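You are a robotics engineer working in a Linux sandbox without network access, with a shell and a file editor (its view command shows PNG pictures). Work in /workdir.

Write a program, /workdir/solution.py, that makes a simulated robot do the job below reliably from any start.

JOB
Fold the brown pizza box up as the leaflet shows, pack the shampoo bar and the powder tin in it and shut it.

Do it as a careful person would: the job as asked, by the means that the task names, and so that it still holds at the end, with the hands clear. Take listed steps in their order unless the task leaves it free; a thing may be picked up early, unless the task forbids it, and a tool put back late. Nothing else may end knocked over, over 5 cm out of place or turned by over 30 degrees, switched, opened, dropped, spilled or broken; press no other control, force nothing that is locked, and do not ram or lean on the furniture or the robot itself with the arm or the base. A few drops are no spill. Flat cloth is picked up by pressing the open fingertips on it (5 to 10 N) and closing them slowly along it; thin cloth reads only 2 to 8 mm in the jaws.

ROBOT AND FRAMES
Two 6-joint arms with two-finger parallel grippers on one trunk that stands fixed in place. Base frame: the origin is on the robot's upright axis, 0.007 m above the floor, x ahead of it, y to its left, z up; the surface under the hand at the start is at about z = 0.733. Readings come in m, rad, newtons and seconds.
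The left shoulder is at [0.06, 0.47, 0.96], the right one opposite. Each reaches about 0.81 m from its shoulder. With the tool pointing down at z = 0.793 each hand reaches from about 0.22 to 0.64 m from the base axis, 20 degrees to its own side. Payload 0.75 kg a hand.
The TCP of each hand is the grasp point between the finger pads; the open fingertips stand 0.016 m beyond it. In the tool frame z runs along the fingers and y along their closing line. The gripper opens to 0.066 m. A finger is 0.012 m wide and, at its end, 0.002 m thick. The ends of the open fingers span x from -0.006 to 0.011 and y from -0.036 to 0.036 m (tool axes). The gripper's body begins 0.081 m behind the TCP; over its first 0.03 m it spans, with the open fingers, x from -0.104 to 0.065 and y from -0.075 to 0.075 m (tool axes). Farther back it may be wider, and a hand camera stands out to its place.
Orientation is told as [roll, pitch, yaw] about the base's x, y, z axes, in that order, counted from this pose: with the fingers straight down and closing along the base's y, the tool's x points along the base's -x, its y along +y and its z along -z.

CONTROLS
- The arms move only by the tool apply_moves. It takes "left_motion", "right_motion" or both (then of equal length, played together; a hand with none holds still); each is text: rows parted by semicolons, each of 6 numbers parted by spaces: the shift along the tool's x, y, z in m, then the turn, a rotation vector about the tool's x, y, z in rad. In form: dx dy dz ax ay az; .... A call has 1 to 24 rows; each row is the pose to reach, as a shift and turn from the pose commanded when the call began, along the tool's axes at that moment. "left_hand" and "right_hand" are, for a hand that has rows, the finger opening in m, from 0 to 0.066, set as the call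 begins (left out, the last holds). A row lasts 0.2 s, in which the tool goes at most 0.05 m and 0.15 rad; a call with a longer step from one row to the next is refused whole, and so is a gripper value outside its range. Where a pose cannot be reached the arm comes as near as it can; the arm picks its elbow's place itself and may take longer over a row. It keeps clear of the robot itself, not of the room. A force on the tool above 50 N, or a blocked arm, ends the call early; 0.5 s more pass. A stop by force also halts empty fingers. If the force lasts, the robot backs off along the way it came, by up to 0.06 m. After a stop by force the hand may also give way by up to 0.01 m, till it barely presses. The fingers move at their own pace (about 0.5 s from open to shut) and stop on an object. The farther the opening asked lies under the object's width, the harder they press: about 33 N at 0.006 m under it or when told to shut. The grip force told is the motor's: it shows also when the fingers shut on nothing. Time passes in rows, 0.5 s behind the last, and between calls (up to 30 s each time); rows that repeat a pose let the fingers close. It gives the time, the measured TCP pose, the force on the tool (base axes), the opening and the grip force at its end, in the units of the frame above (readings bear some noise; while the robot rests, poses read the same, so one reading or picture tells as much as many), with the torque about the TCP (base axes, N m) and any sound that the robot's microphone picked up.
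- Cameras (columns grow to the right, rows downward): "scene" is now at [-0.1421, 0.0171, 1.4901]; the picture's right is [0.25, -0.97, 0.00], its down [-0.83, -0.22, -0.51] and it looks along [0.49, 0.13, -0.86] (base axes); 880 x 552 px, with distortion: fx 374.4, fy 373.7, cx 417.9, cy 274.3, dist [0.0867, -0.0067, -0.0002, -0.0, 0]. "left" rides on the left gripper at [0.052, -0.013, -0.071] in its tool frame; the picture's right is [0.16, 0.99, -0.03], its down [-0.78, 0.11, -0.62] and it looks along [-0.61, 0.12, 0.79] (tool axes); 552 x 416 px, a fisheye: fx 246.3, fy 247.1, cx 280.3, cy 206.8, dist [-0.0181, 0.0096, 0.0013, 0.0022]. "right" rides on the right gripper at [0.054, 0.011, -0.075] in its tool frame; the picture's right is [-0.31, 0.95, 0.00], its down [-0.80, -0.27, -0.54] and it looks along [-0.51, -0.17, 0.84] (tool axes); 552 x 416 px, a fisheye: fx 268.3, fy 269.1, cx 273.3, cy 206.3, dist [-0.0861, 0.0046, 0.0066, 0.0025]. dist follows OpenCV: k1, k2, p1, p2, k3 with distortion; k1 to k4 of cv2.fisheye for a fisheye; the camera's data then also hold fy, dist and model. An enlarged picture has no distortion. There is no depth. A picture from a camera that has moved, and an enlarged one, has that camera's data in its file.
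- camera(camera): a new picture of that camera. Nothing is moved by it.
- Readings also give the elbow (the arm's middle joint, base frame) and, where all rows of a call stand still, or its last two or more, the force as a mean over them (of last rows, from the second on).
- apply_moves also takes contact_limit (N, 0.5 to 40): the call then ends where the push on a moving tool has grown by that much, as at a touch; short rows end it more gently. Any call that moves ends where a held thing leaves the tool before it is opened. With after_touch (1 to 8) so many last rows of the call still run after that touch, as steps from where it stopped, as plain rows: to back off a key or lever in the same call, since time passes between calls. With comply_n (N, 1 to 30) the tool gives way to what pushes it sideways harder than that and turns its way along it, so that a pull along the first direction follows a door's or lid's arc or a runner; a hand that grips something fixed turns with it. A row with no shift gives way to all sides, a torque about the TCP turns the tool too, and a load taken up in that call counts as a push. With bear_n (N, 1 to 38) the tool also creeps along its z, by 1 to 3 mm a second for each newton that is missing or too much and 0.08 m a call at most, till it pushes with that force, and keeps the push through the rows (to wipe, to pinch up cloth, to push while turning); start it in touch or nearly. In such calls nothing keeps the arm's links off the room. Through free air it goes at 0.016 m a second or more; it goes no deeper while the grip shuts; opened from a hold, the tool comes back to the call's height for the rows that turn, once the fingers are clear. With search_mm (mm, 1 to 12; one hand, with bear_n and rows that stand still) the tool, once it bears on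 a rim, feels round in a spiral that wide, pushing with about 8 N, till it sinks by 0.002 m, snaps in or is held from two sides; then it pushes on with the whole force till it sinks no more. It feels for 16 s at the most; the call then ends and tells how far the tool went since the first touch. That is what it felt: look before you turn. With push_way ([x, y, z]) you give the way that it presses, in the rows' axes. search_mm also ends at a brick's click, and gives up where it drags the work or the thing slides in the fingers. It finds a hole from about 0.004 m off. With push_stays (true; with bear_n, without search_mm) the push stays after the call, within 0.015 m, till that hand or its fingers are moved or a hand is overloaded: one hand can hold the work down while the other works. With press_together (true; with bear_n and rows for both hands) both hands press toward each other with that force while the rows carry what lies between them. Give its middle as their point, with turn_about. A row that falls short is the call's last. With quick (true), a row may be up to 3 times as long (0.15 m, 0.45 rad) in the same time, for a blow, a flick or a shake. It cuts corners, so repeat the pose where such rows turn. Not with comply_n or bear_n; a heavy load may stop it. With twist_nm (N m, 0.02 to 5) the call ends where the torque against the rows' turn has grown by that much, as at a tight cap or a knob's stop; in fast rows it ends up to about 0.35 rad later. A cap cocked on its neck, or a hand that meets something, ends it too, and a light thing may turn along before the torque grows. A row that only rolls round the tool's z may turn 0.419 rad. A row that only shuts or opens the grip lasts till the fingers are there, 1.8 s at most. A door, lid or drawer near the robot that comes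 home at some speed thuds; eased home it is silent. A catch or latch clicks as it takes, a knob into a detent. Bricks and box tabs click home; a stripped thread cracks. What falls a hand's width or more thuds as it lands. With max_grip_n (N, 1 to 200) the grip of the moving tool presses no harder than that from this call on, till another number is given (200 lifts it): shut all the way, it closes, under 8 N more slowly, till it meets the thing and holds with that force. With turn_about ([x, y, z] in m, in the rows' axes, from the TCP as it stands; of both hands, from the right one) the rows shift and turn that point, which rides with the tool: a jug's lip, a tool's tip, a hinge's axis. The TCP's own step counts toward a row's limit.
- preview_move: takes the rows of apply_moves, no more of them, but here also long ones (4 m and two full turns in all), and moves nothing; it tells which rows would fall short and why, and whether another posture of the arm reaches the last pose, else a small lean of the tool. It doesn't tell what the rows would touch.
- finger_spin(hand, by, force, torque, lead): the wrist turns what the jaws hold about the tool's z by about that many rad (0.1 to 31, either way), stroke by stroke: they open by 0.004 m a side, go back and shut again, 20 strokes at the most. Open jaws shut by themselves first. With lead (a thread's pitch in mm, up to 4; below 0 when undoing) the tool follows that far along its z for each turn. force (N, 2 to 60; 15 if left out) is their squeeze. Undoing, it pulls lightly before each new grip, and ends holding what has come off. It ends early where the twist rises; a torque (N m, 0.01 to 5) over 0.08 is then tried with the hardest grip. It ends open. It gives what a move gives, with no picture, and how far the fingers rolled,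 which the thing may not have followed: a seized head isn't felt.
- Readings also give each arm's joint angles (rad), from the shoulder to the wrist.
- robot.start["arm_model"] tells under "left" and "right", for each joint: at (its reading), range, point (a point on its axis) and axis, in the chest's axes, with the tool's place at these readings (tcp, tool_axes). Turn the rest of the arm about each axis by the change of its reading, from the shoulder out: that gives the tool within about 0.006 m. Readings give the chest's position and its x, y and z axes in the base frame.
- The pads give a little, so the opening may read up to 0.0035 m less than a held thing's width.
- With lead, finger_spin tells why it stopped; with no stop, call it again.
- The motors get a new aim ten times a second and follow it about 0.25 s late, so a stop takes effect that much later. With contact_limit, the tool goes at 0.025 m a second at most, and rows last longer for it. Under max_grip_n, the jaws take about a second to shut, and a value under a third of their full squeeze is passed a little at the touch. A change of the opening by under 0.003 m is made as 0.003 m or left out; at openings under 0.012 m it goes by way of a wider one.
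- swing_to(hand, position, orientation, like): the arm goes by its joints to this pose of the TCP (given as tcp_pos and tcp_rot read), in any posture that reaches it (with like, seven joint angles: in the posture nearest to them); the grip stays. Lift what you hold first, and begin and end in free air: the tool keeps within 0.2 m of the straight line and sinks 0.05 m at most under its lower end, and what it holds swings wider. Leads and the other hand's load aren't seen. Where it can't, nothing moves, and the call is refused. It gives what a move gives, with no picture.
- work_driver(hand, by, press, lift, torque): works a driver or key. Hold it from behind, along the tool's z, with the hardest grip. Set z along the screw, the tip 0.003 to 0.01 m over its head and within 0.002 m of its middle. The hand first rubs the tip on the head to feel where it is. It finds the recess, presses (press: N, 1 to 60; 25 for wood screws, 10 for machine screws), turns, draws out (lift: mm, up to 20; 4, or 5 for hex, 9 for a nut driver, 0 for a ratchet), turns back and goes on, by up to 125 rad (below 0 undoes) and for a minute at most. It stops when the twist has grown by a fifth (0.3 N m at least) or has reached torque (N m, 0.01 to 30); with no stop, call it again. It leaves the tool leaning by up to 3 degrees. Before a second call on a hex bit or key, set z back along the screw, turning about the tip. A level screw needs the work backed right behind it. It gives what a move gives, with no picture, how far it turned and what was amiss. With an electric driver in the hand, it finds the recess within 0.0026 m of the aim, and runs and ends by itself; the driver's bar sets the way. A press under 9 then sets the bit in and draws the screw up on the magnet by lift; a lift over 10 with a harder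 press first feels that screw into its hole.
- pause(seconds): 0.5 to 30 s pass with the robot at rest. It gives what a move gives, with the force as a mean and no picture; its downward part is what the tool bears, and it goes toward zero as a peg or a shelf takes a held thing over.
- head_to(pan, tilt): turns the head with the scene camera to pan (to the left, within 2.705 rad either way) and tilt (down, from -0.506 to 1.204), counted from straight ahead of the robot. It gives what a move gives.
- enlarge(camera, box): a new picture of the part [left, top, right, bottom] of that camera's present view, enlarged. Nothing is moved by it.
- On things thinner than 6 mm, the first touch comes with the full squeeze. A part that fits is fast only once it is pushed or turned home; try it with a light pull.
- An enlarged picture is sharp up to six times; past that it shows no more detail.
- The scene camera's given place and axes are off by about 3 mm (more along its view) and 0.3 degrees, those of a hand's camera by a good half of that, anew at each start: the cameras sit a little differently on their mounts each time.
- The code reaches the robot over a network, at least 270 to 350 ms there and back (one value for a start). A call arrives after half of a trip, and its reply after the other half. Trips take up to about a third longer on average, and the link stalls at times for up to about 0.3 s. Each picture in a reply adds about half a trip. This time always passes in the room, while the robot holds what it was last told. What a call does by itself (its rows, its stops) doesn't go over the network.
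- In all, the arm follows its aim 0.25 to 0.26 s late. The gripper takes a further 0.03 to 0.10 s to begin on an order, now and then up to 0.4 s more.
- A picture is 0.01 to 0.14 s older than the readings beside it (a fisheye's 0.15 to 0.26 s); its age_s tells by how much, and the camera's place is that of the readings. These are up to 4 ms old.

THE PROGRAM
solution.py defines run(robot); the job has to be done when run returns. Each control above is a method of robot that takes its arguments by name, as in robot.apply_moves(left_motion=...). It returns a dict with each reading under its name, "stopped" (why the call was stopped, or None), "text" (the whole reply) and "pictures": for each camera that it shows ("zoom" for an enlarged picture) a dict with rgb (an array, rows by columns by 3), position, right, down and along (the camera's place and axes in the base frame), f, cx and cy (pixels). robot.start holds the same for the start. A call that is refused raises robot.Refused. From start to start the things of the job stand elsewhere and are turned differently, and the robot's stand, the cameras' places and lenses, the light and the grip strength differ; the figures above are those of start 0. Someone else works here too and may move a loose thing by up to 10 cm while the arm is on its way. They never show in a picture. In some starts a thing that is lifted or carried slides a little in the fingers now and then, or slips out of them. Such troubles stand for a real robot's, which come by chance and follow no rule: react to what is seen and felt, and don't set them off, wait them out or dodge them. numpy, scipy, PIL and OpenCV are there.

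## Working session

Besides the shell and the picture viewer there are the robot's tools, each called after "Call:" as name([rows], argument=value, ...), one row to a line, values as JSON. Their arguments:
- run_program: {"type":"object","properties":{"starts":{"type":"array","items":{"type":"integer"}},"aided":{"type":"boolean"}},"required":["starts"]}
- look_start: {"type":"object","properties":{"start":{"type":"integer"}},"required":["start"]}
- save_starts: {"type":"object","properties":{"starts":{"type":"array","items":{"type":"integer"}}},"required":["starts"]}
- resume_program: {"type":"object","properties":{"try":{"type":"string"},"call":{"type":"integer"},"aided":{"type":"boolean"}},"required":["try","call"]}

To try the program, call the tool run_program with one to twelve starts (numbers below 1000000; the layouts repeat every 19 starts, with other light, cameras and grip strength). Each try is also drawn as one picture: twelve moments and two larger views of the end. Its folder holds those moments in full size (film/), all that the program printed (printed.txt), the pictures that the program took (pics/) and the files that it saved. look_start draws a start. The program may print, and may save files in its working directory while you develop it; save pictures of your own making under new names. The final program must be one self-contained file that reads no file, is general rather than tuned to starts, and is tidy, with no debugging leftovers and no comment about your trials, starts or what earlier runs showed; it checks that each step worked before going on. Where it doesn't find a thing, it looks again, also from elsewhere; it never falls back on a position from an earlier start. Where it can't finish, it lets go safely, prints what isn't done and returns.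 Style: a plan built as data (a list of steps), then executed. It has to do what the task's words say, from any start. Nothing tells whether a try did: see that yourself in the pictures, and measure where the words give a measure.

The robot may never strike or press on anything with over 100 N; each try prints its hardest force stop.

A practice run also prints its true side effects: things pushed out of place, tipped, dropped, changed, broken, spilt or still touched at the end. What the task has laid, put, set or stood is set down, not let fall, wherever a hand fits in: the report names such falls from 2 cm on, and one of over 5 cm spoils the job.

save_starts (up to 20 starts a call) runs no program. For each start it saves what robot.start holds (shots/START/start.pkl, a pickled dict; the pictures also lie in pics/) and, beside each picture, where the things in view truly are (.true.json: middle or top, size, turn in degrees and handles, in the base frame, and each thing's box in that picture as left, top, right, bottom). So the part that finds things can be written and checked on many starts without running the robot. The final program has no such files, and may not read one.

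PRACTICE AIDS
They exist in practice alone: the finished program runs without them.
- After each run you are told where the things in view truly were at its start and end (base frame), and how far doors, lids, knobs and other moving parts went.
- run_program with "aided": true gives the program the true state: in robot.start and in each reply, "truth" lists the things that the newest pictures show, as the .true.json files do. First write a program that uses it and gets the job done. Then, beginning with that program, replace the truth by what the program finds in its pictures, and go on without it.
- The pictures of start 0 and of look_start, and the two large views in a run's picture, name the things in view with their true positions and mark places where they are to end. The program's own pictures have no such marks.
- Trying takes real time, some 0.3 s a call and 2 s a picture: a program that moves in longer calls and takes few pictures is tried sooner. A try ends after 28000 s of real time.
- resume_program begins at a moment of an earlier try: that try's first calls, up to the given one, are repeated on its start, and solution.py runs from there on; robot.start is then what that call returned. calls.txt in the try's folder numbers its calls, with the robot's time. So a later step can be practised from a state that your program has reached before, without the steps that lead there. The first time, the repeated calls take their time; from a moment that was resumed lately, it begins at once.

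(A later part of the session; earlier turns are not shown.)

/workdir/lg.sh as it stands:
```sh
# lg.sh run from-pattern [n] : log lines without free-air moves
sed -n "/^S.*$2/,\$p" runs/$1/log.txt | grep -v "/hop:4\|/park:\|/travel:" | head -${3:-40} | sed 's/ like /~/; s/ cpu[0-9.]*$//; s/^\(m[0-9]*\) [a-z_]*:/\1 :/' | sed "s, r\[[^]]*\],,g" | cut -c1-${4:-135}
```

```bash
cd /workdir && sh lg.sh 067_start28 "roll it" 400 170 | grep -B3 -A1 -E "^m.*(top=|fw=)" | grep -v "^--\|settle\|unwind\|rise:\|draw_back\|take_to_goal" | sed -n 8,85p
```

```text
m395 :27 l [-52 44.2 51 ] e[3 -1.6 5.2] w0.0 F[-1 0 9] ns=87 ffe=90 roll=45 top=78
m396 :33/leave_wall:1 r [79.9 -31.4 12.5] e[-0.2 -0.1 0.5] w44.1 F[0 0 -4] nfe=106
m397 :33/leave_wall:2 r [79.4 -32.1 79.3] e[-0.6 -0.8 -0.7] w44.1 F[0 -1 -4]
m399 :13/hop:5 r [45.5 11.2 80.2] e[0.5 1.2 0.2] w54.1 F[-7 -6 1] top=85
L400 pic87 err[-1.2  5.2  0.2] ~0.93
m401 :15 r [42.9 71.4 78.8] e[-2.1 0.4 -1.2] w54.1 F[-10 -10 1] roll=49 top=88
m402 :16 r [44.2 71.8 43.4] e[-0.8 0.8 1.4] w54.1 F[1 1 3] ns=91 top=89
m403 :17 r [45.2 67.9 44.5] e[0.2 5.9 11.5] w33.2 F[6 9 6] nfe=104 roll=51 top=90 box[382 -171 744 -172]
m404 :18 r [45.7 68.1 46.1] e[0.7 5.1 20.1] w33.5 F[1 3 13] top=90
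m405 :19 l [-53.8 57 67.9] e[-1.8 -1 -4.1] w0.0 F[3 -12 -4] nfe=102 roll=53 top=89
m406 :20 l [-53 57.3 47.9] e[-1 -0.7 0.9] w0.0 F[-2 5 5] top=90
m407 :22 l [-56 57 46.7] e[-4 -1 -0.3] w0.0 F[1 -1 17] nfe=100 top=90
m408 :23 r [48 71.6 29.9] e[3 5.6 18.9] w27.9 F[0 2 8] ns=89 nfe=90 roll=73 top=91
m409 :24 r [48.2 73.9 29 ] e[3.2 4.9 18 ] w19.1 F[0 -1 3] fw=89 roll=80 top=93 STOP stopped in row 2 (right hand): the held thing left the tool; the commanded pose is now
m410 :24 r [48.3 74.1 28.7] e[3.3 5.1 17.7] w18.9 F[-10 -8 20] top=93
m411 :25 l [-55.7 48 66.1] e[-3.7 -10 19.1] w0.0 F[0 0 -4] top=93
m412 :26 r [48.6 74.3 27.8] e[3.6 1.3 14.8] w15.8 F[-10 -11 16] top=88
m413 :22 l [-56.4 59.2 42.8] e[-4.4 1.2 -4.2] w0.0 F[1 -1 7] top=88
m414 :23 r [44.7 68.6 10.3] e[-0.3 2.6 -0.7] w27.0 F[10 9 -3] top=88 box[380 -173 745 -174]
m415 :24 r [44.5 69.1 10.6] e[-0.5 0.1 -0.4] w22.3 F[-8 -8 3] fw=90 roll=82 top=80
m416 :25 l [-56.3 57.8 45 ] e[-4.3 -0.2 -2 ] w0.0 F[0 1 -4] top=78
m417 :26 r [46.2 73.7 14.1] e[1.2 0.7 1.1] w8.1 F[-8 -8 2] roll=90 top=66 box[381 -174 750 -175]
m418 :28 r [46.5 74.5 11.7] e[1.5 1.5 -0.3] w8.8 F[7 7 5] top=68 box[381 -173 745 -175]
m419 :29 l [-56.8 59.2 43.7] e[-4.8 1.2 -3.3] w0.0 F[-1 1 12] top=72
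m420 :22 l [-56.8 59.6 43.6] e[-4.8 1.6 -3.4] w0.0 F[0 2 7] top=73
m421 :23 r [43.1 68.8 9 ] e[-1.9 2.8 -2 ] w27.1 F[7 9 -4] top=76
m422 :24 r [44.6 69.5 12.4] e[-0.4 0.5 1.4] w20.1 F[-5 -5 3] top=77 box[378 -175 745 -177]
m423 :25 l [-57.3 40.1 78.5] e[-5.3 -17.9 31.5] w0.0 F[0 -1 -5] top=78
m424 :19/ease_off:2 r [44.6 70.3 17.7] e[-0.4 1.3 -0.3] w20.1 F[0 -1 -3]
m448 :30 l [-53.4 81.1 42 ] e[1.6 0 -3.3] w0.0 F[3 -1 11]
m449 :33/leave_wall:1 r [79.5 -33.9 12.4] e[0.4 -0.2 0.4] w43.7 F[1 0 -4]
m450 :33/leave_wall:2 r [80.1 -33.2 79.6] e[1 0.4 -0.4] w43.7 F[-1 -1 -3]
m452 :13/hop:5 r [45.3 10.6 79.7] e[0.3 0.6 -0.3] w53.7 F[-6 -4 1] top=78
L453 pic90 err[-0.7  4.9  0.1] ~0.95
m454 :15 r [45.7 72.2 78.7] e[0.7 1.2 -1.3] w53.7 F[-10 -11 0] top=78
m455 :16 r [47 71.3 41.8] e[2 0.3 -0.2] w53.7 F[1 1 2] top=78
m456 :17 r [47 61.5 31.4] e[2 -0.5 -1.6] w32.8 F[10 11 -3] top=78
m457 :18 r [46.9 61.3 25.4] e[1.9 -1.7 -0.6] w32.8 F[10 9 -4] top=78
m458 :19 l [-50.7 58 70.8] e[1.3 -0 -1.2] w0.0 F[-2 10 3] top=78
m459 :20 l [-50.8 57.8 44.8] e[1.2 -0.2 -2.2] w0.0 F[0 1 3] top=78
m460 :22 l [-50.9 58.6 44.2] e[1.1 0.6 -2.8] w0.0 F[3 -8 17] top=81 HEARD click, click
m461 :23 r [46.2 65.1 14.8] e[1.2 -0.9 3.8] w27.2 F[5 5 4] top=82 box[378 -174 747 -176]
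m462 :24 r [46.2 67.7 14 ] e[1.2 -1.3 3 ] w20.5 F[-10 -9 7] top=82
m463 :25 l [-50.5 59.9 44 ] e[1.5 1.9 -3 ] w0.0 F[1 -1 2] top=82 box[378 -172 745 -176]
m464 :26 r [45.2 73.5 12.7] e[0.2 0.5 -0.3] w8.3 F[-10 -8 2] top=81 box[379 -171 748 -176]
m465 :28 r [45.5 74.2 12.1] e[0.5 1.2 0.1] w9.0 F[6 7 7] top=81 box[379 -170 745 -175]
m466 :29 l [-51.5 60.4 42.8] e[0.5 2.4 -4.2] w0.0 F[0 -2 26] top=83
m467 :32/unpin:2 l [-51.1 58.1 44.5] e[0.9 0.1 -2.5] w0.0 F[0 1 -3] top=83
m468 :32/unpin:3 l [-52.5 57.6 75.2] e[-0.5 -0.4 -4.8] w0.0 F[0 -1 -3] top=83
m471 :36/leave_wall:1 r [50.3 71.4 18.3] e[5.3 -1.6 6.3] w43.9 F[-6 -4 -1] top=82
m472 :36/leave_wall:2 r [47.8 68.9 77.7] e[2.8 -4.1 -2.3] w43.9 F[-1 1 -3] top=82
S472 t910 raise the back wall | [ 379. -170.  745.] -176.0 fs=89 ns=89 ffe=90 nfe=90 fbe=81 nbe=80 fw=89 roll=90
m515 :14/behind_lid:8 r [-84.3 -281.5 135.6] e[1.2 0.2 3.4] w66.0 F[4 -2 -2]
m516 :14/behind_lid:9 r [-85.2 -280.4 132.7] e[0.3 1.4 0.4] w66.0 F[-4 0 1]
L517 pic102 err[-2.5  4.5  0.4] ~0.96
m518 :17 r [-86.4 -193 79.1] e[-0.9 -2.3 -0.4] w66.0 F[-3 -2 3] roll=88 lid=9 top=70
m519 :18 r [-83.9 -180.9 94.2] e[1.6 -2.1 -0.4] w50.0 F[-1 1 3] bw=27 lid=12 nwi=58 flap=2
m558 :20/sweep:1 r [63.9 -106 150.9] e[-0 -1.4 0.1] w2.3 F[6 6 2] fwi=116
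m559 :21/sweep:1 r [91.1 -189.9 104.4] e[1 -1.7 -0.1] w2.2 F[-6 -1 1] fbe=82 nbe=80 lid=11 fwi=61
m560 :22 r [90.3 -189.9 103.7] e[0.2 -1.7 -0.9] w34.2 F[-7 -1 0] lid=7
m561 :23 r [107.8 -258.5 188.2] e[2.2 -2.2 -1.4] w34.2 F[0 1 -4] roll=87 top=71
L562 pic111 err[-2.4  3.7  0.5] fwi 59/60~0.95
m580 :16 r [0.3 -244.1 128.7] e[0.3 -0.5 1.5] w50.0 F[0 -1 3]
m581 :18/grip_card:2 r [0.6 -227.4 150.6] e[0.6 -1.4 2.9] w14.5 F[0 0 -4] lid=12
m582 :19/sweep:1 r [1.1 -226.7 151.3] e[1.1 -0.7 3.6] w2.1 F[-1 -1 0] flap=-0
m583 :20/sweep:1 r [1.4 -230.9 95.9] e[1.4 1.5 0.3] w2.2 F[-4 -4 2] roll=85 bw=20 lid=7 flap=118 top=75
m584 :21/sweep:1 r [1.9 -219.9 143 ] e[1.9 -0.8 1.5] w2.1 F[6 5 1] lid=12 flap=61
m586 :23 r [0.7 -205.8 202.2] e[0.7 -0.1 2.3] w34.1 F[0 0 -4]
L587 pic117 err[-2.3  3.3  0.6] flap 58/60~0.91
S587 t1176 pack the bar | [374. -38. 745.] -177.0 fs=88 ns=88 ffe=90 nfe=90 fbe=82 nbe=82 fw=89 roll=85 bw=20 lid=7 fwi=88 nwi=86 flap=60
m588 :2/clear_view:2 l [-2.7 63.8 54.6] e[-2.7 -2.5 3.6] w65.9 F[-1 1 -2] fs=87 ns=87 ffe=87 nfe=87 nbe=80 fw=67 roll=57 top=52
m589 :2/clear_view:2 l [-2.7 63.8 80.9] e[-2.7 -2.4 0.9] w65.9 F[4 -4 -5] fs=83 ns=83 ffe=83 nfe=83 fw=54 roll=55 top=51
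m590 :2/clear_view:4 l [-4.8 65.8 229.5] e[-4.7 -0.4 -0.5] w65.9 F[-1 0 -4] bw=30
m645 :9/brace:3 l [0.6 67.8 74.1] e[0.6 1.8 -1.9] w63.6 F[-2 2 4]
m646 :9/brace:3 l [-0 69 73.9] e[-0 3 -2.1] w63.6 F[-4 4 3]
L647 pic141 err[-2.5  3.7  0.8] ~0.73
m648 :9/brace:3 l [1.4 60.4 58.2] e[1.4 -5.6 7.2] w63.7 F[-3 4 8] ffe=89 nfe=89 fw=59
m649 :9/brace:3 l [2.4 62.5 52.1] e[2.4 -3.5 1.1] w63.6 F[-2 -2 21] fs=88 ns=88 ffe=97 nfe=98 fw=65 roll=59 bw=22 top=51
```

```bash
cd /workdir && sed -n "/^S472/,/^S5[2-9]/p" runs/067_start28/log.txt | grep -v "hop:\|park:\|travel:" | sed 's/ like /~/; s/ cpu[0-9.]*$//; s/^\(m[0-9]*\) [a-z_]*:/\1 :/' | sed "s, r\[[^]]*\],,g" | cut -c1-150 | sed -n 1,60p | grep -v "take_wall:3\|behind_lid\|take_to_goal:2"; for s in 0 3 5 6 10 16 17 18; do echo "$s: $(sed -n '/^S.*roll it/,$p' runs/067_start$s/log.txt | grep -o ' top=[0-9]*\|HEARD\|^S[0-9]*' | uniq | tail -19 | tr -d '\n' | sed 's/top=//g')"; done
```

```text
S472 t910 raise the back wall | [ 379. -170.  745.] -176.0 fs=89 ns=89 ffe=90 nfe=90 fbe=81 nbe=80 fw=89 roll=90
L475 pic91 err[-1.   4.6  1. ] ~0.94
m476 :3/take_wall:5 r [1.1 74.5 19.6] e[1.1 1.5 1.6] w49.9 F[1 0 1]
m477 :3/take_wall:6 r [0.4 74 18.3] e[0.4 1 0.3] w8.3 F[0 -1 4]
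m478 :6 r [2.6 -97.9 150.7] e[2.6 3 0.6] w8.2 F[-7 0 10] fbe=90 nbe=90 bw=91 lid=7 box[387 -249 821 -175]
m479 :7 r [0.2 73.7 20.4] e[0.2 0.7 2.4] w8.2 F[-6 -6 2] fbe=83 nbe=83 bw=33 box[378 -170 747 -176]
m480 :9/leave_wall:1 r [1.1 74.1 19.9] e[1.1 1.1 1.9] w44.2 F[-4 -4 1] box[378 -170 744 -176]
m481 :9/leave_wall:2 r [1.3 73 80.7] e[1.3 -0 0.7] w44.2 F[0 0 -4]
m482 :10/clear_view:4 r [1.1 73.8 228.9] e[1.1 0.8 -1.1] w44.2 F[-1 0 -3]
m483 :10/clear_view:5 r [-107.3 -323.6 280.1] e[-0.4 0.9 2.5] w44.2 F[5 0 2]
L484 pic92 err[-0.4  4.4  1.3] bw 30/31~0.93
S484 t937 fold the near wing | [ 378. -170.  744.] -176.0 fs=88 ns=88 ffe=90 nfe=90 fbe=82 nbe=82 fw=90 roll=89 bw=31 lid=6
L485 pic93 err[-0.4  4.4  1.3] ~0.93
L487 pic95 err[-0.4  4.4  1.3] ~0.93
m488 <lambda>:0/slide_box:9 r [89.4 -33 69.7] e[-0.1 2 1.7] w50.2 F[2 1 3]
m489 <lambda>:0/slide_box:9 r [88.6 -33.8 68.1] e[-0.9 1.2 0.1] w50.2 F[-7 -5 0]
L490 pic96 err[-0.4  4.4  1.3] ~0.92
m491 <lambda>:0/slide_box:9 r [90.6 -33.9 14.1] e[1.1 1.1 2.1] w50.2 F[1 0 2]
m492 <lambda>:0/slide_box:9 r [85.1 -36.1 14.3] e[3.6 -1.1 2.3] w1.9 F[8 3 -3] nbe=81 bw=27 box[383 -171 745 -176]
m493 <lambda>:0/slide_box:9 r [98.1 80 14.4] e[5.9 -5.2 2.4] w1.9 F[-8 -12 4] box[387 -54 744 -176]
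m494 <lambda>:0/slide_box:10 r [82.5 -35.6 11.2] e[1 -0.6 -0.8] w44.5 F[-9 -9 2]
m495 <lambda>:0/slide_box:10 r [83 -36.1 77.2] e[1.5 -1.1 -2.8] w44.5 F[2 2 -4]
L496 pic97 err[-2.8  5.3  0.4] ~0.96
m497 :11/brace:3 l [-1 64.8 76.4] e[-1 -1.2 0.4] w65.9 F[-4 4 2]
m498 :11/brace:3 l [-0.6 64.4 76.4] e[-0.6 -1.6 0.4] w65.9 F[-5 4 2]
L499 pic98 err[-2.8  4.6  0.3] ~0.96
m500 :11/brace:3 l [-0.8 64.1 53.4] e[-0.8 -1.9 2.4] w65.9 F[-4 4 5]
m501 :11/brace:3 l [-0.3 63.9 52.5] e[-0.3 -2.1 1.5] w65.9 F[-1 1 23]
L505 pic99 err[-2.7  4.6  0.4] ~0.97
m506 :16 r [-104.5 -207.6 79 ] e[-0.5 -1.2 0.1] w50.5 F[-4 -2 3]
m507 :18/grip_card:2 r [-102.8 -187.6 108.3] e[1.2 -1.2 3 ] w2.2 F[-2 -2 0] lid=14
m508 :19/sweep:1 r [-101.5 -64.1 155.4] e[2.5 -1.7 3.4] w2.4 F[-2 -5 6] nbe=89 bw=79 lid=22
m509 :20/sweep:1 r [-67.3 -38.4 150.5] e[-3.4 0.6 1.8] w2.3 F[-6 -9 5] bw=83 lid=19 nwi=115 flap=-22
m510 :21/sweep:1 r [-89.7 -189.3 105.7] e[0.4 -1.2 1.1] w2.2 F[0 -2 6] nbe=80 lid=17 nwi=60 flap=-8
m511 :22 r [-91.9 -190.3 103.6] e[-1.8 -2.2 -1 ] w34.2 F[-1 0 2] lid=6
m512 :23 r [-99 -265.5 183.8] e[0.3 0 1.6] w34.2 F[-1 0 -5] bw=24
L513 pic100 err[-2.5  4.7  0.3] nwi 59/59~0.97
S513 t1003 crease the near wing | [388. -54. 744.] -176.0 fs=88 ns=88 ffe=90 nfe=90 fbe=82 nbe=80 fw=90 roll=89 bw=24 lid=6 nwi=59 flap=-8
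L514 pic101 err[-2.5  4.7  0.3] ~0.97
L517 pic102 err[-2.5  4.5  0.4] ~0.96
m518 :17 r [-86.4 -193 79.1] e[-0.9 -2.3 -0.4] w66.0 F[-3 -2 3] roll=88 lid=9 top=70
m519 :18 r [-83.9 -180.9 94.2] e[1.6 -2.1 -0.4] w50.0 F[-1 1 3] bw=27 lid=12 nwi=58 flap=2
m520 :19 r [-84.3 -181 94.5] e[1.2 -2.2 -0.1] w44.1 F[-2 -1 4]
m521 :22/sweep:1 r [-84.4 -97.4 139.5] e[1.1 -3.1 0.9] w44.2 F[-3 -5 3] nbe=87 bw=64 lid=17 box[389 -53 744 -176]
m522 :23/sweep:1 r [-55.7 -110.4 136.7] e[2.8 -3.7 0.6] w39.5 F[-5 -6 3] nwi=164
m523 :24/sweep:1 r [-72.1 -180 96.8] e[1.8 -2.2 0.8] w40.5 F[2 0 4] nbe=81 bw=26 lid=12 nwi=95
m524 :25 r [-73.4 -180.2 95.6] e[0.5 -2.5 -0.4] w66.0 F[1 1 1] lid=7 nwi=86
m525 :26 r [-72.4 -275.3 151.6] e[1.5 -0.2 1.1] w66.0 F[-1 1 -5]
L526 pic103 err[-1.8  4.9  0.7] nwi 87/86~0.96
S526 t1037 fold the far wing | [388. -54. 745.] -176.0 fs=88 ns=88 ffe=90 nfe=90 fbe=82 nbe=81 fw=90 roll=88 bw=27 lid=7 nwi=86 flap=2
0:  98 97 95 96 81HEARD 81 82S559S571S601S614S650S663S675S704S727S742S764
3:  97 76 75 81HEARD 81 82 83S462S474S503S516S551S564S576S607S632S659S713
5:  94 84 73 75 83HEARD 84 83S406S418S447S460S496S509S521S552S575S590S612
6:  88 96 98 97 92 72 77 80HEARD 80S1043S1055S1084S1097S1133S1146S1158S1188S1253
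10:  97 96 69 80HEARD 89 90 89S401S413S442S455S491S504S516S546S569S584S606
16:  94 73 71 72 78 80HEARD 81S427S439S468S481S517S530S542S571S596S611S691
17:  78 77 78 77 72 80HEARD 80S395S407S436S449S484S497S509S538S561S575S597
18:  97 96 73 81HEARD 89 90 89S421S433S463S476S512S525S537S566S589S604S626
```

```bash
cd /workdir && ls runs/067_start10 runs/067_start10/film; ls runs/067_start10/pics | tail -5; for s in 0 3 5 6 10 16 17 18 28; do echo "$s: $(grep '^S' runs/067_start$s/log.txt | sed -n '/raise the back/,$p' | grep -o ' fs=[0-9]*\| fw=[0-9]*\| roll=[0-9]*' | tr -d '\n' | sed 's/ fs=/ |/g; s/ [a-z]*=/,/g')"; done
```

```text
runs/067_start10:
calls.txt
film
film.png
log.txt
pics
printed.txt
solution.py
state.pkl
views.pkl

runs/067_start10/film:
00_0s.png
01_49s.png
02_91s.png
03_150s.png
04_204s.png
05_312s.png
06_430s.png
07_628s.png
08_739s.png
09_917s.png
10_1074s.png
11_1263s.png
645_zoom.png
649_zoom.json
649_zoom.png
664_zoom.json
664_zoom.png
0:  |89,90,90 |89,90,90 |90,90,90 |90,89,90 |90,90,90 |90,89,90 |90,89,90 |90,89,90 |90,89,90 |90,90,90 |90,89,90
3:  |89,89,90 |89,89,90 |89,90,90 |90,89,90 |90,89,90 |90,90,90 |90,89,90 |90,89,90 |90,89,90 |90,89,90 |90,89,90
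5:  |89,89,90 |89,90,90 |89,89,90 |90,89,90 |90,89,90 |90,89,90 |90,89,90 |90,89,90 |90,89,90 |90,89,90 |90,89,90
6:  |89,90,90 |89,90,89 |89,89,90 |90,89,90 |90,90,90 |90,89,90 |90,89,90 |90,89,90 |90,89,90
10:  |89,89,90 |89,89,90 |90,89,90 |90,89,90 |90,90,90 |90,89,90 |90,89,90 |90,89,90 |90,89,90 |90,90,90 |90,89,90
16:  |89,90,90 |89,90,90 |89,90,90 |90,90,90 |90,90,90 |90,89,90 |90,89,90 |90,89,90 |90,89,90 |90,90,90 |90,89,90
17:  |89,90,90 |89,90,90 |89,90,90 |90,90,90 |90,90,90 |90,90,90 |90,89,90 |90,89,90 |90,89,90 |90,90,90 |90,89,90
18:  |89,89,90 |89,90,90 |90,90,90 |90,89,90 |90,89,90 |90,89,90 |90,89,90 |90,89,90 |90,89,90 |90,90,90 |90,89,90
28:  |89,89,90 |88,90,89 |88,90,89 |88,90,88 |88,89,87 |88,89,86 |88,89,85 |83,54,55 |83,54,55 |90,62,60 |83,52,56
```

```bash
cd /workdir && grep -E "^ ?m4(6[5-9]|7[0-2]) " runs/067_start28/log.txt | cut -c1-170; echo; sh lg.sh 067_start16 "crease the lid" 34 150; echo; sh lg.sh 067_start3 "crease the lid" 24 170
```

```text
m465 lock_front:28 r [45.5 74.2 12.1] e[0.5 1.2 0.1] r[0.2 -0.3 0.1] w9.0 F[6 7 7] top=81 box[379 -170 745 -175]
m466 lock_front:29 l [-51.5 60.4 42.8] e[0.5 2.4 -4.2] r[1.2 -0.3 0.2] w0.0 F[0 -2 26] top=83
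m467 lock_front:32/unpin:2 l [-51.1 58.1 44.5] e[0.9 0.1 -2.5] r[0.3 -0.1 0.3] w0.0 F[0 1 -3] top=83
m468 lock_front:32/unpin:3 l [-52.5 57.6 75.2] e[-0.5 -0.4 -4.8] r[0.6 0.2 -0 ] w0.0 F[0 -1 -3] top=83
m469 lock_front:34/travel:17 l [-52.4 57 115.7] e[-0.4 -1 -4.3] r[0.3 -0.1 -0.3] w0.0 F[1 -1 -4] top=83
m470 lock_front:35/park:2 l [-11.2 671.1 272.8] e[-2.7 -2.6 -4.8] r[-1.2 0.1 0.2] w0.0 F[-4 -1 -3] top=83
m471 lock_front:36/leave_wall:1 r [50.3 71.4 18.3] e[5.3 -1.6 6.3] r[0.2 -0.4 0.1] w43.9 F[-6 -4 -1] top=82
m472 lock_front:36/leave_wall:2 r [47.8 68.9 77.7] e[2.8 -4.1 -2.3] r[-0.2 -0.2 -0.4] w43.9 F[-1 1 -3] top=82

S596 t1256 crease the lid | [364. -44. 751.] -177.0 fs=90 ns=90 ffe=90 nfe=90 fbe=86 nbe=86 fw=89 roll=90 bw=37 fwi=86 nwi=85 flap=60
L597 pic133 err[4.8 2.3 0.6] ~0.86
m598 :9/brace:3 l [-0.1 68.9 77.6] e[-0.1 2.9 1.6] w65.6 F[-4 5 2]
m599 :9/brace:3 l [1.4 68.1 74.1] e[1.4 2.1 -1.9] w65.6 F[-4 5 4]
m600 :9/brace:3 l [0.3 65.9 73.9] e[0.3 -0.1 -2.1] w65.6 F[-4 4 4]
L601 pic134 err[4.9 1.8 0.5] ~0.86
m602 :9/brace:3 l [2.5 64.5 54.1] e[2.5 -1.5 3.1] w65.6 F[-1 1 2]
m603 :9/brace:3 l [2.5 65.4 49.9] e[2.5 -0.6 -1.1] w65.6 F[2 -1 22]
m604 :11/behind_lid:4 r [-38.4 -321.9 251.7] e[1.6 -1.9 1.7] w34.3 F[1 -1 4]
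m605 :11/behind_lid:8 r [3.5 -300.1 71.4] e[3.5 -95.6 2.7] w60.2 F[-3 0 4]
m606 :11/behind_lid:8 r [4.8 -200.9 74.4] e[4.8 3.5 5.7] w60.2 F[5 0 -6]
m607 :11/behind_lid:9 r [2.7 -202 72.2] e[2.7 2.5 3.5] w60.2 F[-5 -1 5]
L608 pic135 err[3.9 1.7 0.6] ~0.85
m609 :13 r [1.1 -0.4 95.7] e[1.1 -6.2 -1.3] w60.2 F[-5 -6 2] bw=90 lid=59 nwi=88
m610 :14 r [0.7 -135 134 ] e[0.7 -3.8 0.2] w60.2 F[1 1 2] bw=48 lid=28 nwi=85
L611 pic136 err[3.9 3.4 0.3] lid 29/28~0.90
S611 t1300 shut the lid | [365. -44. 751.] -177.0 fs=90 ns=90 ffe=90 nfe=90 fbe=86 nbe=86 fw=90 roll=90 bw=48 lid=28 fwi=86 nwi=85 flap=60
m613 :21/settle:4 r [-1.5 -149.7 62.6] e[-1.5 -3.5 0.9] w60.2 F[-5 -2 4]
L614 pic137 err[3.9 2.8 0.3] ~0.88
m615 :23 r [2.8 -60.7 53 ] e[2.8 -4.2 -0.8] w60.2 F[-1 -4 -2] fbe=90 nbe=90 bw=90 lid=60 nwi=88
m616 :24 l [-1.5 64.1 51.5] e[-1.1 -1 0.5] w65.6 F[0 0 -5] box[364 -42 751 -177]
m617 :25 l [1.2 114.9 121.5] e[1.2 -0.1 1.5] w65.6 F[0 1 -5] lid=58 box[364 -40 751 -177]
L618 pic138 err[4.7 1.9 0.6] lid 58/58 flap 59/59~0.83
m619 :28 l [-1.4 74.1 113.6] e[-1.4 1 0.1] w65.6 F[-4 4 2]
m620 :29 l [-3 58.4 89.4] e[-3 -0.6 -1.1] w65.6 F[-4 8 4] lid=63 flap=93 box[363 -46 751 -176]
m621 :31 l [4.3 69.2 56.4] e[4.3 4.3 -0.1] w65.6 F[0 7 5] r [4.7 -56.9 51.7] e[4.7 -3.7 3.3] w59.5 F[-7 -15 11] lid=73 flap=90 box[365 -45 751 -176]
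m622 :33 l [-0.1 88.8 70.2] e[-0.1 -1.2 2.2] w65.6 F[5 -5 -4] lid=76 flap=60 box[356 -36 751 -177]
m623 :34 r [0.9 -53.7 47.2] e[0.9 -0.5 -1.2] w60.5 F[2 3 4] lid=79 box[361 -41 751 -176]
m624 :35 l [-2.5 49.6 91.7] e[-2.5 -0.4 -0.3] w65.6 F[-5 4 1]
m625 :36 l [-1.3 50.3 59.7] e[-1.3 -1.7 5.7] w65.6 F[-4 2 7] lid=86 flap=28
m626 :37 l [2.6 52.7 54.6] e[2.6 0.7 0.6] w65.6 F[2 -2 11] lid=89 flap=-5
m627 :38 r [5.3 -82.8 102.2] e[5.3 -2.8 0.2] w60.2 F[6 4 -3]
m629 :40 l [1.5 51.2 57.2] e[1.5 -0.8 3.2] w65.6 F[0 -2 -4] flap=9
m630 :41 l [-0.5 57.1 130.5] e[-0.5 2.1 0.5] w65.6 F[-1 1 -5] bw=83 lid=67 flap=13

S632 t1285 crease the lid | [ 360. -165.  735.] -177.0 fs=90 ns=90 ffe=90 nfe=90 fbe=85 nbe=85 fw=89 roll=90 bw=36 fwi=89 nwi=83 flap=60
L633 pic148 err[-0.1  1.1  0.1] ~0.86
m634 :9/brace:3 l [-3.3 70.8 78.5] e[-3.3 4.8 2.5] w65.6 F[-5 6 3]
m635 :9/brace:3 l [-2 68.9 74.4] e[-2 2.9 -1.6] w65.6 F[-4 6 4]
m636 :9/brace:3 l [1.4 67.5 74.7] e[1.4 1.5 -1.3] w65.6 F[-2 5 3]
L637 pic149 err[-0.  -0.3  0.2] ~0.85
m638 :9/brace:3 l [-0.2 66.9 54.5] e[-0.2 0.9 3.5] w65.6 F[-2 6 3]
m639 :9/brace:3 l [0.5 66.9 50.6] e[0.5 0.9 -0.4] w65.6 F[1 -2 17]
m640 :11/behind_lid:4 r [-40.6 -321.1 245.1] e[-0.6 -1.1 -4.9] w66.0 F[-4 3 -1]
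m641 :11/behind_lid:8 r [4.3 -202.2 67.9] e[4.3 2.9 0.4] w60.0 F[4 -2 -6]
m642 :11/behind_lid:9 r [2.2 -202.1 67.4] e[2.2 3 -0.1] w60.0 F[-4 0 4]
L643 pic150 err[-0.  -0.6  0.4] ~0.86
m644 :13 r [14.4 -6.6 116.9] e[14.4 -12.4 20 ] w60.8 F[-9 -20 30] bw=91 lid=42 box[372 -147 735 -169]
m645 :19/ease_off:2 r [14.4 -6.8 117.2] e[-0 -0.1 -2.8] w60.4 F[-6 -14 19] nwi=81
m646 :19/open_wide:1 r [16.7 -6.8 117.7] e[2.3 -0.2 -2.2] w65.2 F[-1 -11 18]
m647 :19/draw_back:1 r [0.3 -18 167.3] e[-11.8 10.8 -22.4] w65.6 F[0 0 -4] lid=31
m648 :19/rise:1 r [3.3 -18.5 210.7] e[2.9 -0.5 10.7] w65.6 F[0 -1 -4] nbe=87 lid=21
m649 :19/unwind:8 r [-83.5 -326.4 293.6] e[-3.8 2.8 6.1] w65.6 F[-1 1 -3] bw=43 lid=19
m650 :19/settle:4 r [-81.8 -326.3 288.9] e[-2 2.9 1.3] w65.6 F[-4 0 -2]
m651 :19/ease_off:2 l [-2.6 66.6 50.4] e[-2.8 1.4 -3.6] w65.6 F[0 1 -4]
m652 :19/open_wide:1 l [-2.5 66.5 50.7] e[-2.7 1.3 -3.3] w65.6 F[0 1 -4]
m653 :19/draw_back:1 l [3.2 104.6 109.6] e[2.8 1 -1.5] w65.6 F[5 -6 -3]
m654 :19/rise:1 l [0.6 107.3 198.8] e[0.3 3.7 -1.2] w65.6 F[0 1 -4]
m655 :19/unwind:8 l [-21.9 666.8 280.3] e[-1.4 -2.2 -7.3] w65.6 F[-4 0 -2]
```

```bash
cd /workdir && for s in 0 3 5 6 10 16 17 18 28; do echo "$s: $(grep -E "crease_wing:23|^L.* [nf]wi [78][0-9]" runs/067_start$s/log.txt | sed -E 's/.* e(\[[^]]*\]) r(\[[^]]*\]) (w[0-9.]*) F[^]]*\]/\1\2\3/; s/^L.*\] ([nf]wi [0-9/]*).*/=> \1;/' | tr '\n' ' ')"; done; for s in 0 5 10 17 18; do echo "== $s";  sh lg.sh 067_start$s "shut the lid" 16 150 | sed -n '7p;9,15p'; done
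```

```text
0: [2.4 -4.5 0.8][-0.3 -0.7 0.1]w39.4 bw=64 lid=7 nwi=161 => nwi 86/85; [0.6 -1.5 1.5][-0.2 -0.4 0.1]w39.4 lid=6 fwi=161 => fwi 84/86; 
3: [2.2 -6.3 1.2][-0.4 -0.4 -0.2]w39.2 lid=8 nwi=157 => nwi 84/83; [-0.3 -0.8 1.1][-0.1 -0.2 -0.1]w39.4 lid=6 fwi=165 => fwi 87/89; 
5: [2 -2.3 -0.3][-0.1 -0.7 0.5]w39.4 bw=62 nwi=159 => nwi 84/84; [-1.2 -0.8 0.3][-0.3 0 -0.1]w39.4 lid=12 fwi=165 => fwi 84/87; 
6: [3.3 -5.1 0.5][-0.3 -0.7 0 ]w39.5 bw=63 lid=11 nwi=164 => nwi 87/87; [0.4 -1.8 0 ][-0.2 -0.1 0.4]w39.5 lid=10 fwi=164 => fwi 87/88; 
10: [3.8 -4.4 -0.5][-0.5 -0.6 0.3]w39.3 bw=65 lid=8 nwi=165 => nwi 88/87; [0.9 -1 -1.4][-0.1 0.2 -0.1]w39.3 lid=9 fwi=166 => fwi 86/88; 
16: [2.5 -4.3 2.1][-0.4 -0.6 0.3]w39.4 nwi=161 => nwi 86/85; [0.1 -0.7 -0.6][-0.3 -0.2 -0 ]w39.4 lid=4 fwi=164 => fwi 85/86; 
17: [2.7 -6.6 0.2][-0.5 -0.2 -0.1]w39.3 lid=6 nwi=160 => nwi 85/84; [-0.2 -0.8 0.9][-0.1 0.1 0.1]w39.3 lid=8 fwi=166 => fwi 85/88; 
18: [1.8 -4.2 -0.1][-0.3 -0.8 0.3]w39.4 bw=60 lid=16 nwi=164 => nwi 87/86; [1.9 -2 -3.3][-0.5 0.3 -0.6]w39.4 bw=65 lid=10 fwi=165 box[370 -45 734 -176] => fwi 85/87; 
28: [2.8 -3.7 0.6][-0.2 -0.7 0.1]w39.5 nwi=164 => nwi 87/86; [-1.1 -1.2 0.7][-0.2 -0.2 0.3]w39.4 lid=15 fwi=166 => fwi 86/88; 
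== 0
L749 pic138 err[ 6.4 -0.4 -0.1] lid 57/57 flap 61/60~0.82
m751 :29 l [-2.7 58.5 90.3] e[-2.7 -0.5 -0.2] w65.2 F[-5 7 4] lid=61 flap=98 box[360 -42 735 -178]
m752 :31 l [-2.1 64.9 55 ] e[-2.1 0 -1.5] w65.2 F[-3 5 3] r [0.4 -54.9 49.1] e[0.4 -1.7 0.7] w60.3 F[-4 -8 4] lid=78
m753 :33 l [1.2 90 69 ] e[1.2 0 1 ] w65.2 F[4 -5 -6] flap=96 box[355 -38 735 -178]
m754 :34 r [-2.1 -55.7 47.4] e[-2.1 -2.5 -1 ] w60.5 F[-3 0 4] bw=86 lid=83 flap=92 box[358 -41 735 -178]
m755 :35 l [-1 50.5 90.1] e[-1 0.5 -1.9] w65.2 F[-5 5 2]
m756 :36 l [0.7 52.2 55.4] e[0.7 0.2 1.4] w65.2 F[-5 4 5] lid=92 flap=88
m757 :37 l [1.6 56.4 47.1] e[1.6 4.4 -6.9] w65.3 F[-2 1 9] lid=95 flap=85
== 5
L597 pic136 err[0.7 2.6 0.2] lid 62/59 flap 59/59~0.87
m599 :29 l [1.3 58.6 90.8] e[1.3 -0.4 0.3] w63.9 F[-3 8 3] flap=99
m600 :31 l [0.3 65.9 53.8] e[0.3 1 -2.7] w63.9 F[-2 4 2] r [1.3 -53.8 47.5] e[1.3 -0.6 -0.9] w59.9 F[-3 -8 5] lid=79 flap=103
m601 :33 l [5 89.6 69.3] e[5 -0.4 1.3] w63.9 F[4 -4 -5] flap=96 box[367 -38 741 -177]
m602 :34 r [-1.3 -54.5 47 ] e[-1.3 -1.3 -1.4] w60.5 F[0 2 5] bw=86 lid=83 flap=92
m603 :35 l [1.8 50.1 91.3] e[1.8 0.1 -0.7] w63.9 F[-4 4 1]
m604 :36 l [3.7 50.8 56.2] e[3.7 -1.2 2.2] w63.9 F[-4 3 3] lid=91 flap=88
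m605 :37 l [2.4 55.3 46.5] e[2.4 3.3 -7.5] w64.1 F[-1 -1 8] lid=95 flap=85
== 10
L591 pic137 err[ 1.7 -1.1 -1.3] lid 60/57 flap 59/59~0.84
m593 :29 l [-0.6 57.4 90.6] e[-0.6 -1.6 0 ] w66.0 F[-4 6 3] lid=60 flap=99
m594 :31 l [0 64.5 54.1] e[0 -0.4 -2.4] w66.0 F[1 2 3] r [3 -54.2 48.3] e[3 -1.1 -0.1] w59.7 F[-5 -9 4] lid=78 flap=105
m595 :33 l [1.3 87.4 69 ] e[1.3 -2.6 1 ] w66.0 F[4 -5 -4] flap=96 box[362 -15 748 -177]
m596 :34 r [-1.5 -51.4 47.3] e[-1.5 1.8 -1.1] w60.6 F[1 2 4] bw=86 lid=83 flap=92 box[366 -17 748 -177]
m597 :35 l [-1.6 48.5 91 ] e[-1.6 -1.5 -1 ] w66.0 F[-5 5 1]
m598 :36 l [-0.7 51.2 53 ] e[-0.7 -0.8 -1 ] w66.0 F[-4 2 4] lid=92 flap=87
m599 :37 l [1.8 55.4 46 ] e[1.8 3.4 -8 ] w66.0 F[-1 1 8] lid=95 flap=84
== 17
L582 pic134 err[-9.   2.2 -0.9] lid 63/59 flap 60/59~0.87
m584 :29 l [-1.8 57.1 90.5] e[-1.8 -1.9 -0 ] w66.0 F[-4 8 3] flap=99
m585 :31 l [-3.5 64.4 53.7] e[-3.5 -0.5 -2.8] w66.0 F[-2 5 4] r [-0.9 -55.1 50.5] e[-0.9 -1.9 2.1] w59.5 F[-1 -6 0] lid=75 flap=106 box[380 -114 737 -
m586 :33 l [0.5 89.6 68 ] e[0.5 -0.4 0 ] w66.0 F[6 -6 -5] flap=96 box[376 -109 737 180]
m587 :34 r [-0.8 -56.5 50.4] e[-0.8 -3.4 2 ] w60.4 F[-2 0 3] bw=86 lid=80 flap=92 box[380 -111 737 -180]
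m588 :35 l [-2.1 50.2 90.1] e[-2.1 0.2 -1.9] w66.0 F[-5 6 2]
m589 :36 l [1.7 51.3 55.2] e[1.7 -0.7 1.2] w66.0 F[-4 4 5] lid=92 flap=88
m590 :37 l [1.7 55.1 46.4] e[1.7 3.1 -7.6] w66.0 F[-1 -1 7] bw=88 lid=95 flap=84
== 18
L611 pic144 err[-0.8  4.9  0.5] lid 60/57 flap 61/60~0.87
m613 :29 l [-2.9 55.9 88.5] e[-2.9 -3.1 -2.1] w65.9 F[-3 6 3] bw=89 lid=62 flap=99
m614 :31 l [-3.4 65.1 52.9] e[-3.4 0.2 -3.6] w65.9 F[-2 5 4] r [-0.5 -53.5 48.1] e[-0.5 -0.3 -0.3] w60.1 F[-4 -7 3] bw=90 lid=78 box[368 -48 734 -177]
m615 :33 l [0.9 89 65.9] e[0.9 -1 -2.1] w65.9 F[4 -5 -5] flap=97 box[364 -43 734 -177]
m616 :34 r [-3.6 -53.2 48 ] e[-3.6 0 -0.4] w60.5 F[-1 2 4] bw=86 lid=82 flap=92
m617 :35 l [-2.3 48.1 90.9] e[-2.3 -1.9 -1.1] w65.9 F[-4 5 2] box[366 -44 734 -177]
m618 :36 l [0.9 50.7 56.2] e[0.9 -1.3 2.2] w65.9 F[-2 2 4] lid=91 flap=88
m619 :37 l [0.1 55.6 46.6] e[0.1 3.6 -7.4] w65.9 F[-1 2 10] lid=95 flap=84
```

View /workdir/runs/067_start10/film.png

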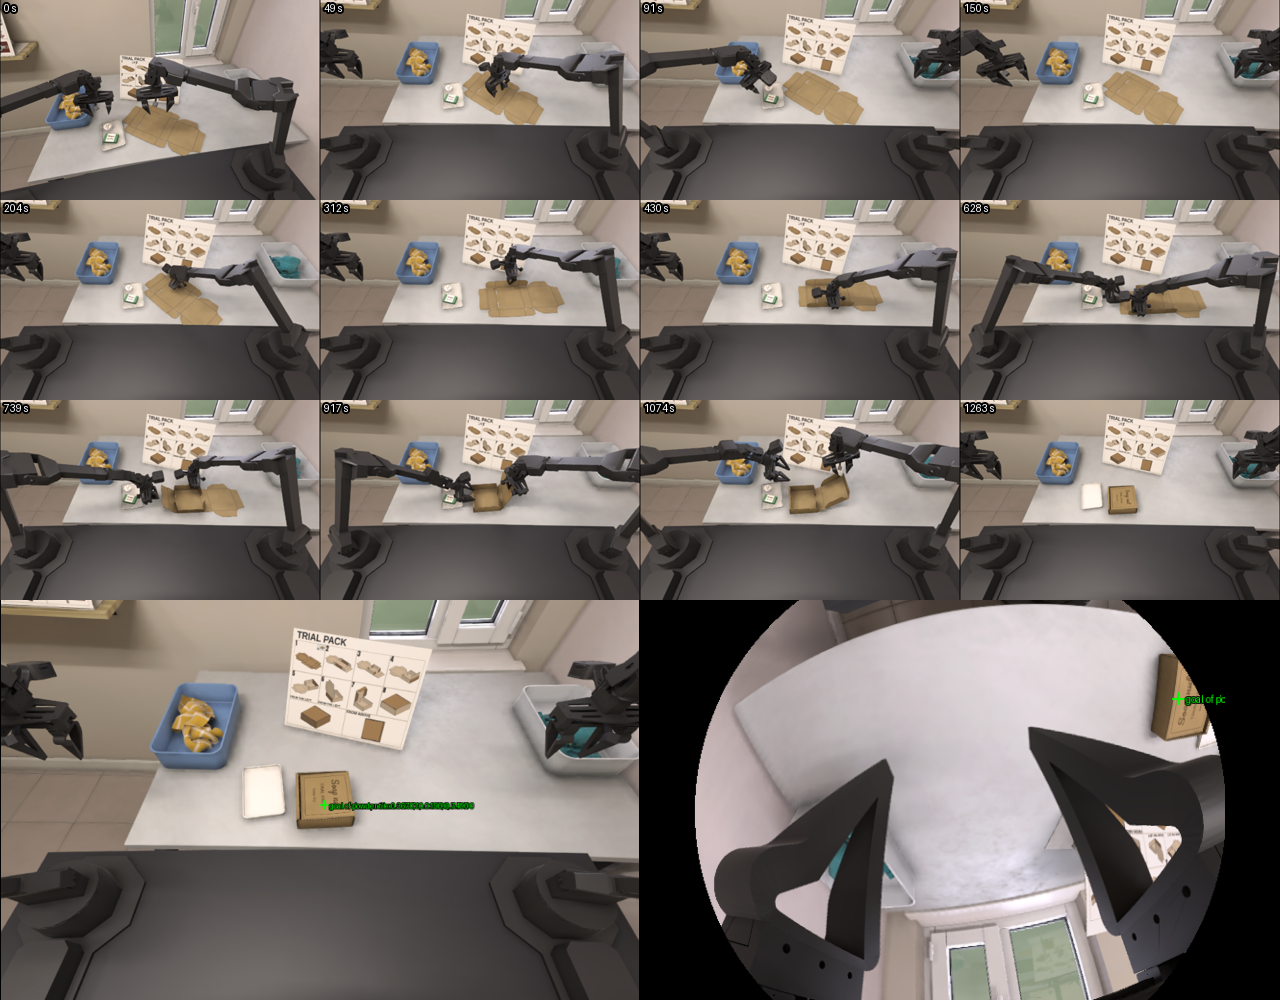

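```bash
cd /workdir && cat src/70_pack.py dry.sh; wc dev/dry*.py; sh lg.sh 067_start6 "pack the tin" 14 220; cat runs/067_start6/printed.txt | sed -n 2p | cut -c1-400; sh lg.sh 067_start3 "shut the lid" 14 150
```

```text
# -------------------------------------------------------------------------------------- packing
# A grasp is the hand's pose in a good's axes; a slot is a good's x and y in the box's axes.

Kind = namedtuple('Kind', 'finder turns slots')
GOODS = {
    'bar': Kind(find_bar, (0, 180), list(itertools.product((-25, 25), (12, -6, -24)))),
    'tin': Kind(find_tin, range(0, 360, 15), list(itertools.product((-33, 33), (22, 5, -15, -34))))}
ROOM_INSIDE = ((-72, -73), (72, 62))
CARRYING = 70


def rim(thing, height):
    """Points round a thing at some height; one as wide as it is long is round."""
    ring = np.stack([cos(np.arange(0, 360, 3)), sin(np.arange(0, 360, 3))], axis=1)
    if thing.size[0] > thing.size[1]:
        ring /= np.abs(ring).max(axis=1, keepdims=True)
    return carry(thing.place, np.insert(ring * thing.size / 2, 2, height, axis=1))


def find_goods(job):
    """Looks for both goods all over the bench, then closely where each seems to be."""
    job.goods = {}
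    for y in (150, -150):
        middle, reach = np.array([440, y, job.level(0)]), np.array([250, 330])
        view = job.close_up_around(middle, reach)
        for name, kind in GOODS.items():
            rough = None if name in job.goods else kind.finder(view, middle, reach)
            if rough is not None:
                close = kind.finder(job.close_up(rim(rough, 0)), rough.place[:3, 3], (70, 70))
                job.goods.update({} if close is None else {name: close})
        if len(job.goods) == len(GOODS):
            return


def obstacles(job, name):
    """Points on top of what may be in the hand's way: box, tray, other good and tall clutter."""
    middle, reach = job.goods[name].place[:3, 3], np.array([195, 195])
    view = job.close_up_around(middle, reach)
    points = outlines(job.box, view, middle, reach, TRAY_RIM, 1.5)
    tray = find_tray(points, middle)
    beyond = (np.abs(carry(inverse(tray.place), points)[:, :2]) > tray.size / 2 + 20).any(axis=1)
    return np.vstack([job.box.outline(), rim(tray, TRAY_RIM),
                      *(points[beyond][::12] + height * Z for height in (35, 70)),
                      *(rim(good, GOODS_TOP) for other, good in job.goods.items() if other != name)])


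def free_slots(job, name):
    others = [rim(good, 0) for other, good in job.goods.items() if other != name]
    return [slot for slot in GOODS[name].slots if all(
        np.linalg.norm(points - carry(job.box.place, (*slot, 0)), axis=1).min() > 28
        for points in others)]


def plan_carry(job, name):
    """The hand, and its poses at the good and in the box, that leave most room all the way."""
    good, turns, points = job.goods[name], GOODS[name].turns, obstacles(job, name)
    slots = [job.box.at((*slot, 0), turn(90 * Z)) for slot in free_slots(job, name)]
    tilts = [swung((0, 2.8 * angle, 0), angle * X) for angle in (-11, 11)]
    low, high = hand_blocks(min(good.size[1] + 10, WIDE_OPEN))

    def ease(arm, place):
        """1 where joints and hand have all the room they need, 0 where either has none."""
        room = min(1, arm.leeway(place) / 0.2)
        if room < 0:
            return -np.inf
        local = carry(inverse(place), points)[:, None]
        return min(room, np.maximum(low - local, local - high).max(axis=2).min() / 5)

    def best(arm, places):
        rated = [(ease(arm, place) - 3 * abs(place[2, 1]), place) for place in places]
        return sorted(rated, key=lambda entry: -entry[0])[:12]

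    plans = []
    for arm, lean, height in itertools.product(job.arms, (0, 14, -14, 25, -25, 35, -35), (9, 16)):
        grasps = [pose(height * Z, leaning(angle, lean)) for angle in turns]
        picks = best(arm, [good.place @ grasp @ tilt
                           for grasp in grasps for tilt in (np.eye(4), *tilts)])
        puts = best(arm, [slot @ grasp for grasp in grasps for slot in slots if picks[0][0] > -5])
        for (at_pick, pick), (at_put, put) in itertools.product(picks, puts):
            effort = (abs(turn_of(put @ inverse(pick))[2]) + 3 * abs(lean)) / 900 + height / 12
            plans.append((min(at_pick, at_put) - effort, arm, pick, put))
    for merit, arm, pick, put in sorted(plans, key=lambda plan: -plan[0]):
        ends = [job.lifted(place, CARRYING) for place in (pick, put)]
        if merit > -5 and min(map(arm.leeway, subdivided([ends], 30, 5)[0])) > 0.03:
            return arm, inverse(good.place) @ pick, inverse(job.box.place) @ put
    raise Trouble(f'neither hand can carry the {name} to the box')


def set_down(job, arm, place):
    arm.move(job.lifted(place, CARRYING), stride=15)
    arm.move(shifted(place, 8 * Z), place, stride=12, rows=3)
    arm.move(push=-2 * Z, rows=2)
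    arm.move(grip=arm.opening + 9, push=NO_PUSH, rows=3)
    arm.move(job.lifted(arm.aim), stride=15)


def pack(job, name):
    """Takes a good from wherever it lies and sets it down in the box."""
    clear_view(job)
    job.look()
    find_goods(job)
    if name not in job.goods:
        job.turn_head()
        raise Trouble(f'the {name} is not in sight')
    arm, grasp, put = plan_carry(job, name)
    good = job.goods[name]
    arm.hop(job.lifted(good.place @ grasp, CARRYING), job.level(230), good.size[1] + 14)
    seen = GOODS[name].finder(job.hand_view(arm), good.place[:3, 3], (70, 70))
    if seen is None or np.linalg.norm(seen.place[:3, 3] - good.place[:3, 3]) > 15:
        raise Trouble(f'the {name} is no longer where it was')
    pick = min((seen.place @ swung((0, 0, 0), angle * Z) @ grasp for angle in (0, 180)),
               key=lambda place: np.linalg.norm(difference(arm.aim, place)[3:]))
    arm.move(job.lifted(pick, CARRYING), shifted(pick, 20 * Z), pick, stride=12)
    arm.move(grip=0, squeeze=15, rows=6)
    if abs(arm.opening - seen.size[1]) > 14:
        raise Trouble(f'the {name} is not between the fingers')
    width, home = arm.opening, pick
    try:
        arm.move(job.lifted(pick, CARRYING), job.lifted(job.box.place @ put, CARRYING), stride=20)
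        put = job.look().place @ put
        home = put if arm.leeway(put) > 0 else pick
    finally:
        if arm.opening > width - 12:
            set_down(job, arm, home)


def packed(name):
    """A check that a good lies in the box, clear of the lid's way and leaving room for the next."""
    def check(job):
        clear_view(job)
        job.look()
        find_goods(job)
        if name not in job.goods:
            return False
        outline = carry(inverse(job.box.place), rim(job.goods[name], 0))[:, :2]
        return (np.clip(outline, *ROOM_INSIDE) == outline).all() and bool(free_slots(job, 'tin'))
    return check


python dev/dry2.py "(394,-185,3),(362,-185,3),(372,-175,3),(378,-45,4),(368,-45,3)" "(379,-298,-10),(356,-298,0),(367,-212,-4),(378,-202,2),(358,-197,-6),(646,-350,-21)" "(379,-320,7),(362,-252,3),(367,-175,0),(374,-158,2),(353,-159,-3)" "(410,-230,24),(374,-162,9),(377,-162,10),(378,-45,4),(378,-45,4)"
  36  131 2600 dev/dry.py
  55  266 3741 dev/dry2.py
  91  397 6341 total
S1188 t2228 pack the tin | [366. -40. 740.] -177.0 fs=90 ns=90 ffe=90 nfe=90 fbe=85 nbe=85 fw=89 roll=90 bw=32 lid=4 fwi=88 nwi=87 flap=61
L1189 pic116 err[ 0.6 -3.3  0.2] ~0.91
m1196 :10/hop:5 l [-58.8 295.8 70.6] e[0.7 -0.2 0.6] w66.0 F[-1 5 1]
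m1198 :16 l [-52.3 298.1 41.3] e[2.1 0.3 32.3] w66.0 F[1 -1 4] SHORT row 5 (row 5: the arm would meet the robot's body; short by 0.012 m and 0.0 rad)
m1199 :19/settle:4 r [-89.9 -449.6 277.4] e[1.9 0.7 -2.3] w34.3 F[-4 0 -2]
m1200 :19/ease_off:2 l [-52.6 299.1 45.3] e[-0.3 1.1 1 ] w66.0 F[2 -2 -3]
m1201 :19/open_wide:1 l [-52.9 298.8 45.2] e[-0.6 0.7 0.9] w66.0 F[0 -2 -4]
m1202 :19/draw_back:1 l [-75.7 301.6 113.4] e[-2 2.2 -1.2] w66.0 F[0 1 -4]
m1203 :19/rise:1 l [-76.9 300.8 199.6] e[-3.2 1.4 -0.4] w66.0 F[1 -1 -3]
m1204 :19/unwind:8 l [-53.3 489.1 253.7] e[-16.8 -59 -26.1] w66.0 F[-4 0 -3]
m1205 :19/unwind:8 l [-38.9 548.6 273.8] e[-2.4 0.4 -6 ] w66.0 F[-4 -1 -2]
m1206 :19/settle:4 l [-38.1 549 274.1] e[-1.6 0.8 -5.7] w66.0 F[-4 1 -3]
L1207 pic122 err[ 0.6 -3.3  0.2] ~0.91
L1211 pic126 err[ 0.6 -3.3  0.2] ~0.91
Trying to pack the tin: left hand out of reach, approached as far as the arm can: row 5 (row 5: the arm would meet the robot's body; short by 0.012 m and 0.0 rad).
S659 t1347 shut the lid | [ 371. -147.  735.] -170.0 fs=90 ns=90 ffe=90 nfe=90 fbe=86 nbe=86 fw=89 roll=90 bw=43 lid=19 fwi=89 nwi=81 flap=60
m660 :19/brace:3 l [0.2 75.7 72.9] e[0.2 9.7 -3.1] w65.6 F[-3 5 4]
m661 :19/brace:3 l [1.6 74 70 ] e[1.6 8 -6 ] w65.6 F[-2 5 4]
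m662 :19/brace:3 l [-0.5 72.7 69.2] e[-0.5 6.7 -6.8] w65.6 F[-4 7 4]
L663 pic154 err[-1.   1.2  0.8] ~0.77
m664 :19/brace:3 l [0.2 66 52.5] e[0.2 -0 1.5] w65.6 F[-3 4 3]
m665 :19/brace:3 l [1 65.5 50.8] e[1 -0.5 -0.2] w65.6 F[2 -2 18]
m667 :21/settle:4 r [-0.5 -147 64.4] e[-0.5 -0.8 2.7] w59.6 F[-6 0 2]
L668 pic155 err[-1.1  0.9 -0. ] ~0.77
m669 :23 r [7.8 -69.1 63.5] e[7.8 -12.6 9.7] w59.6 F[-3 -10 8] fbe=90 nbe=90 bw=91 lid=42 box[374 -142 735 -166]
m670 :24 l [-0.4 66.3 50.5] e[-0.4 1 -0.5] w65.6 F[-1 2 -3] lid=35 box[367 -126 735 -166]
m671 :25 l [1.2 114.2 119.2] e[1.2 -0.8 -0.8] w65.6 F[0 0 -5]
L672 pic156 err[ 1.9 -8.6 -0.3] lid 23/35 flap 60/60~0.69
m673 :28 l [-0.4 75.4 112.2] e[-0.4 2.4 -1.3] w65.6 F[-2 5 3]
```

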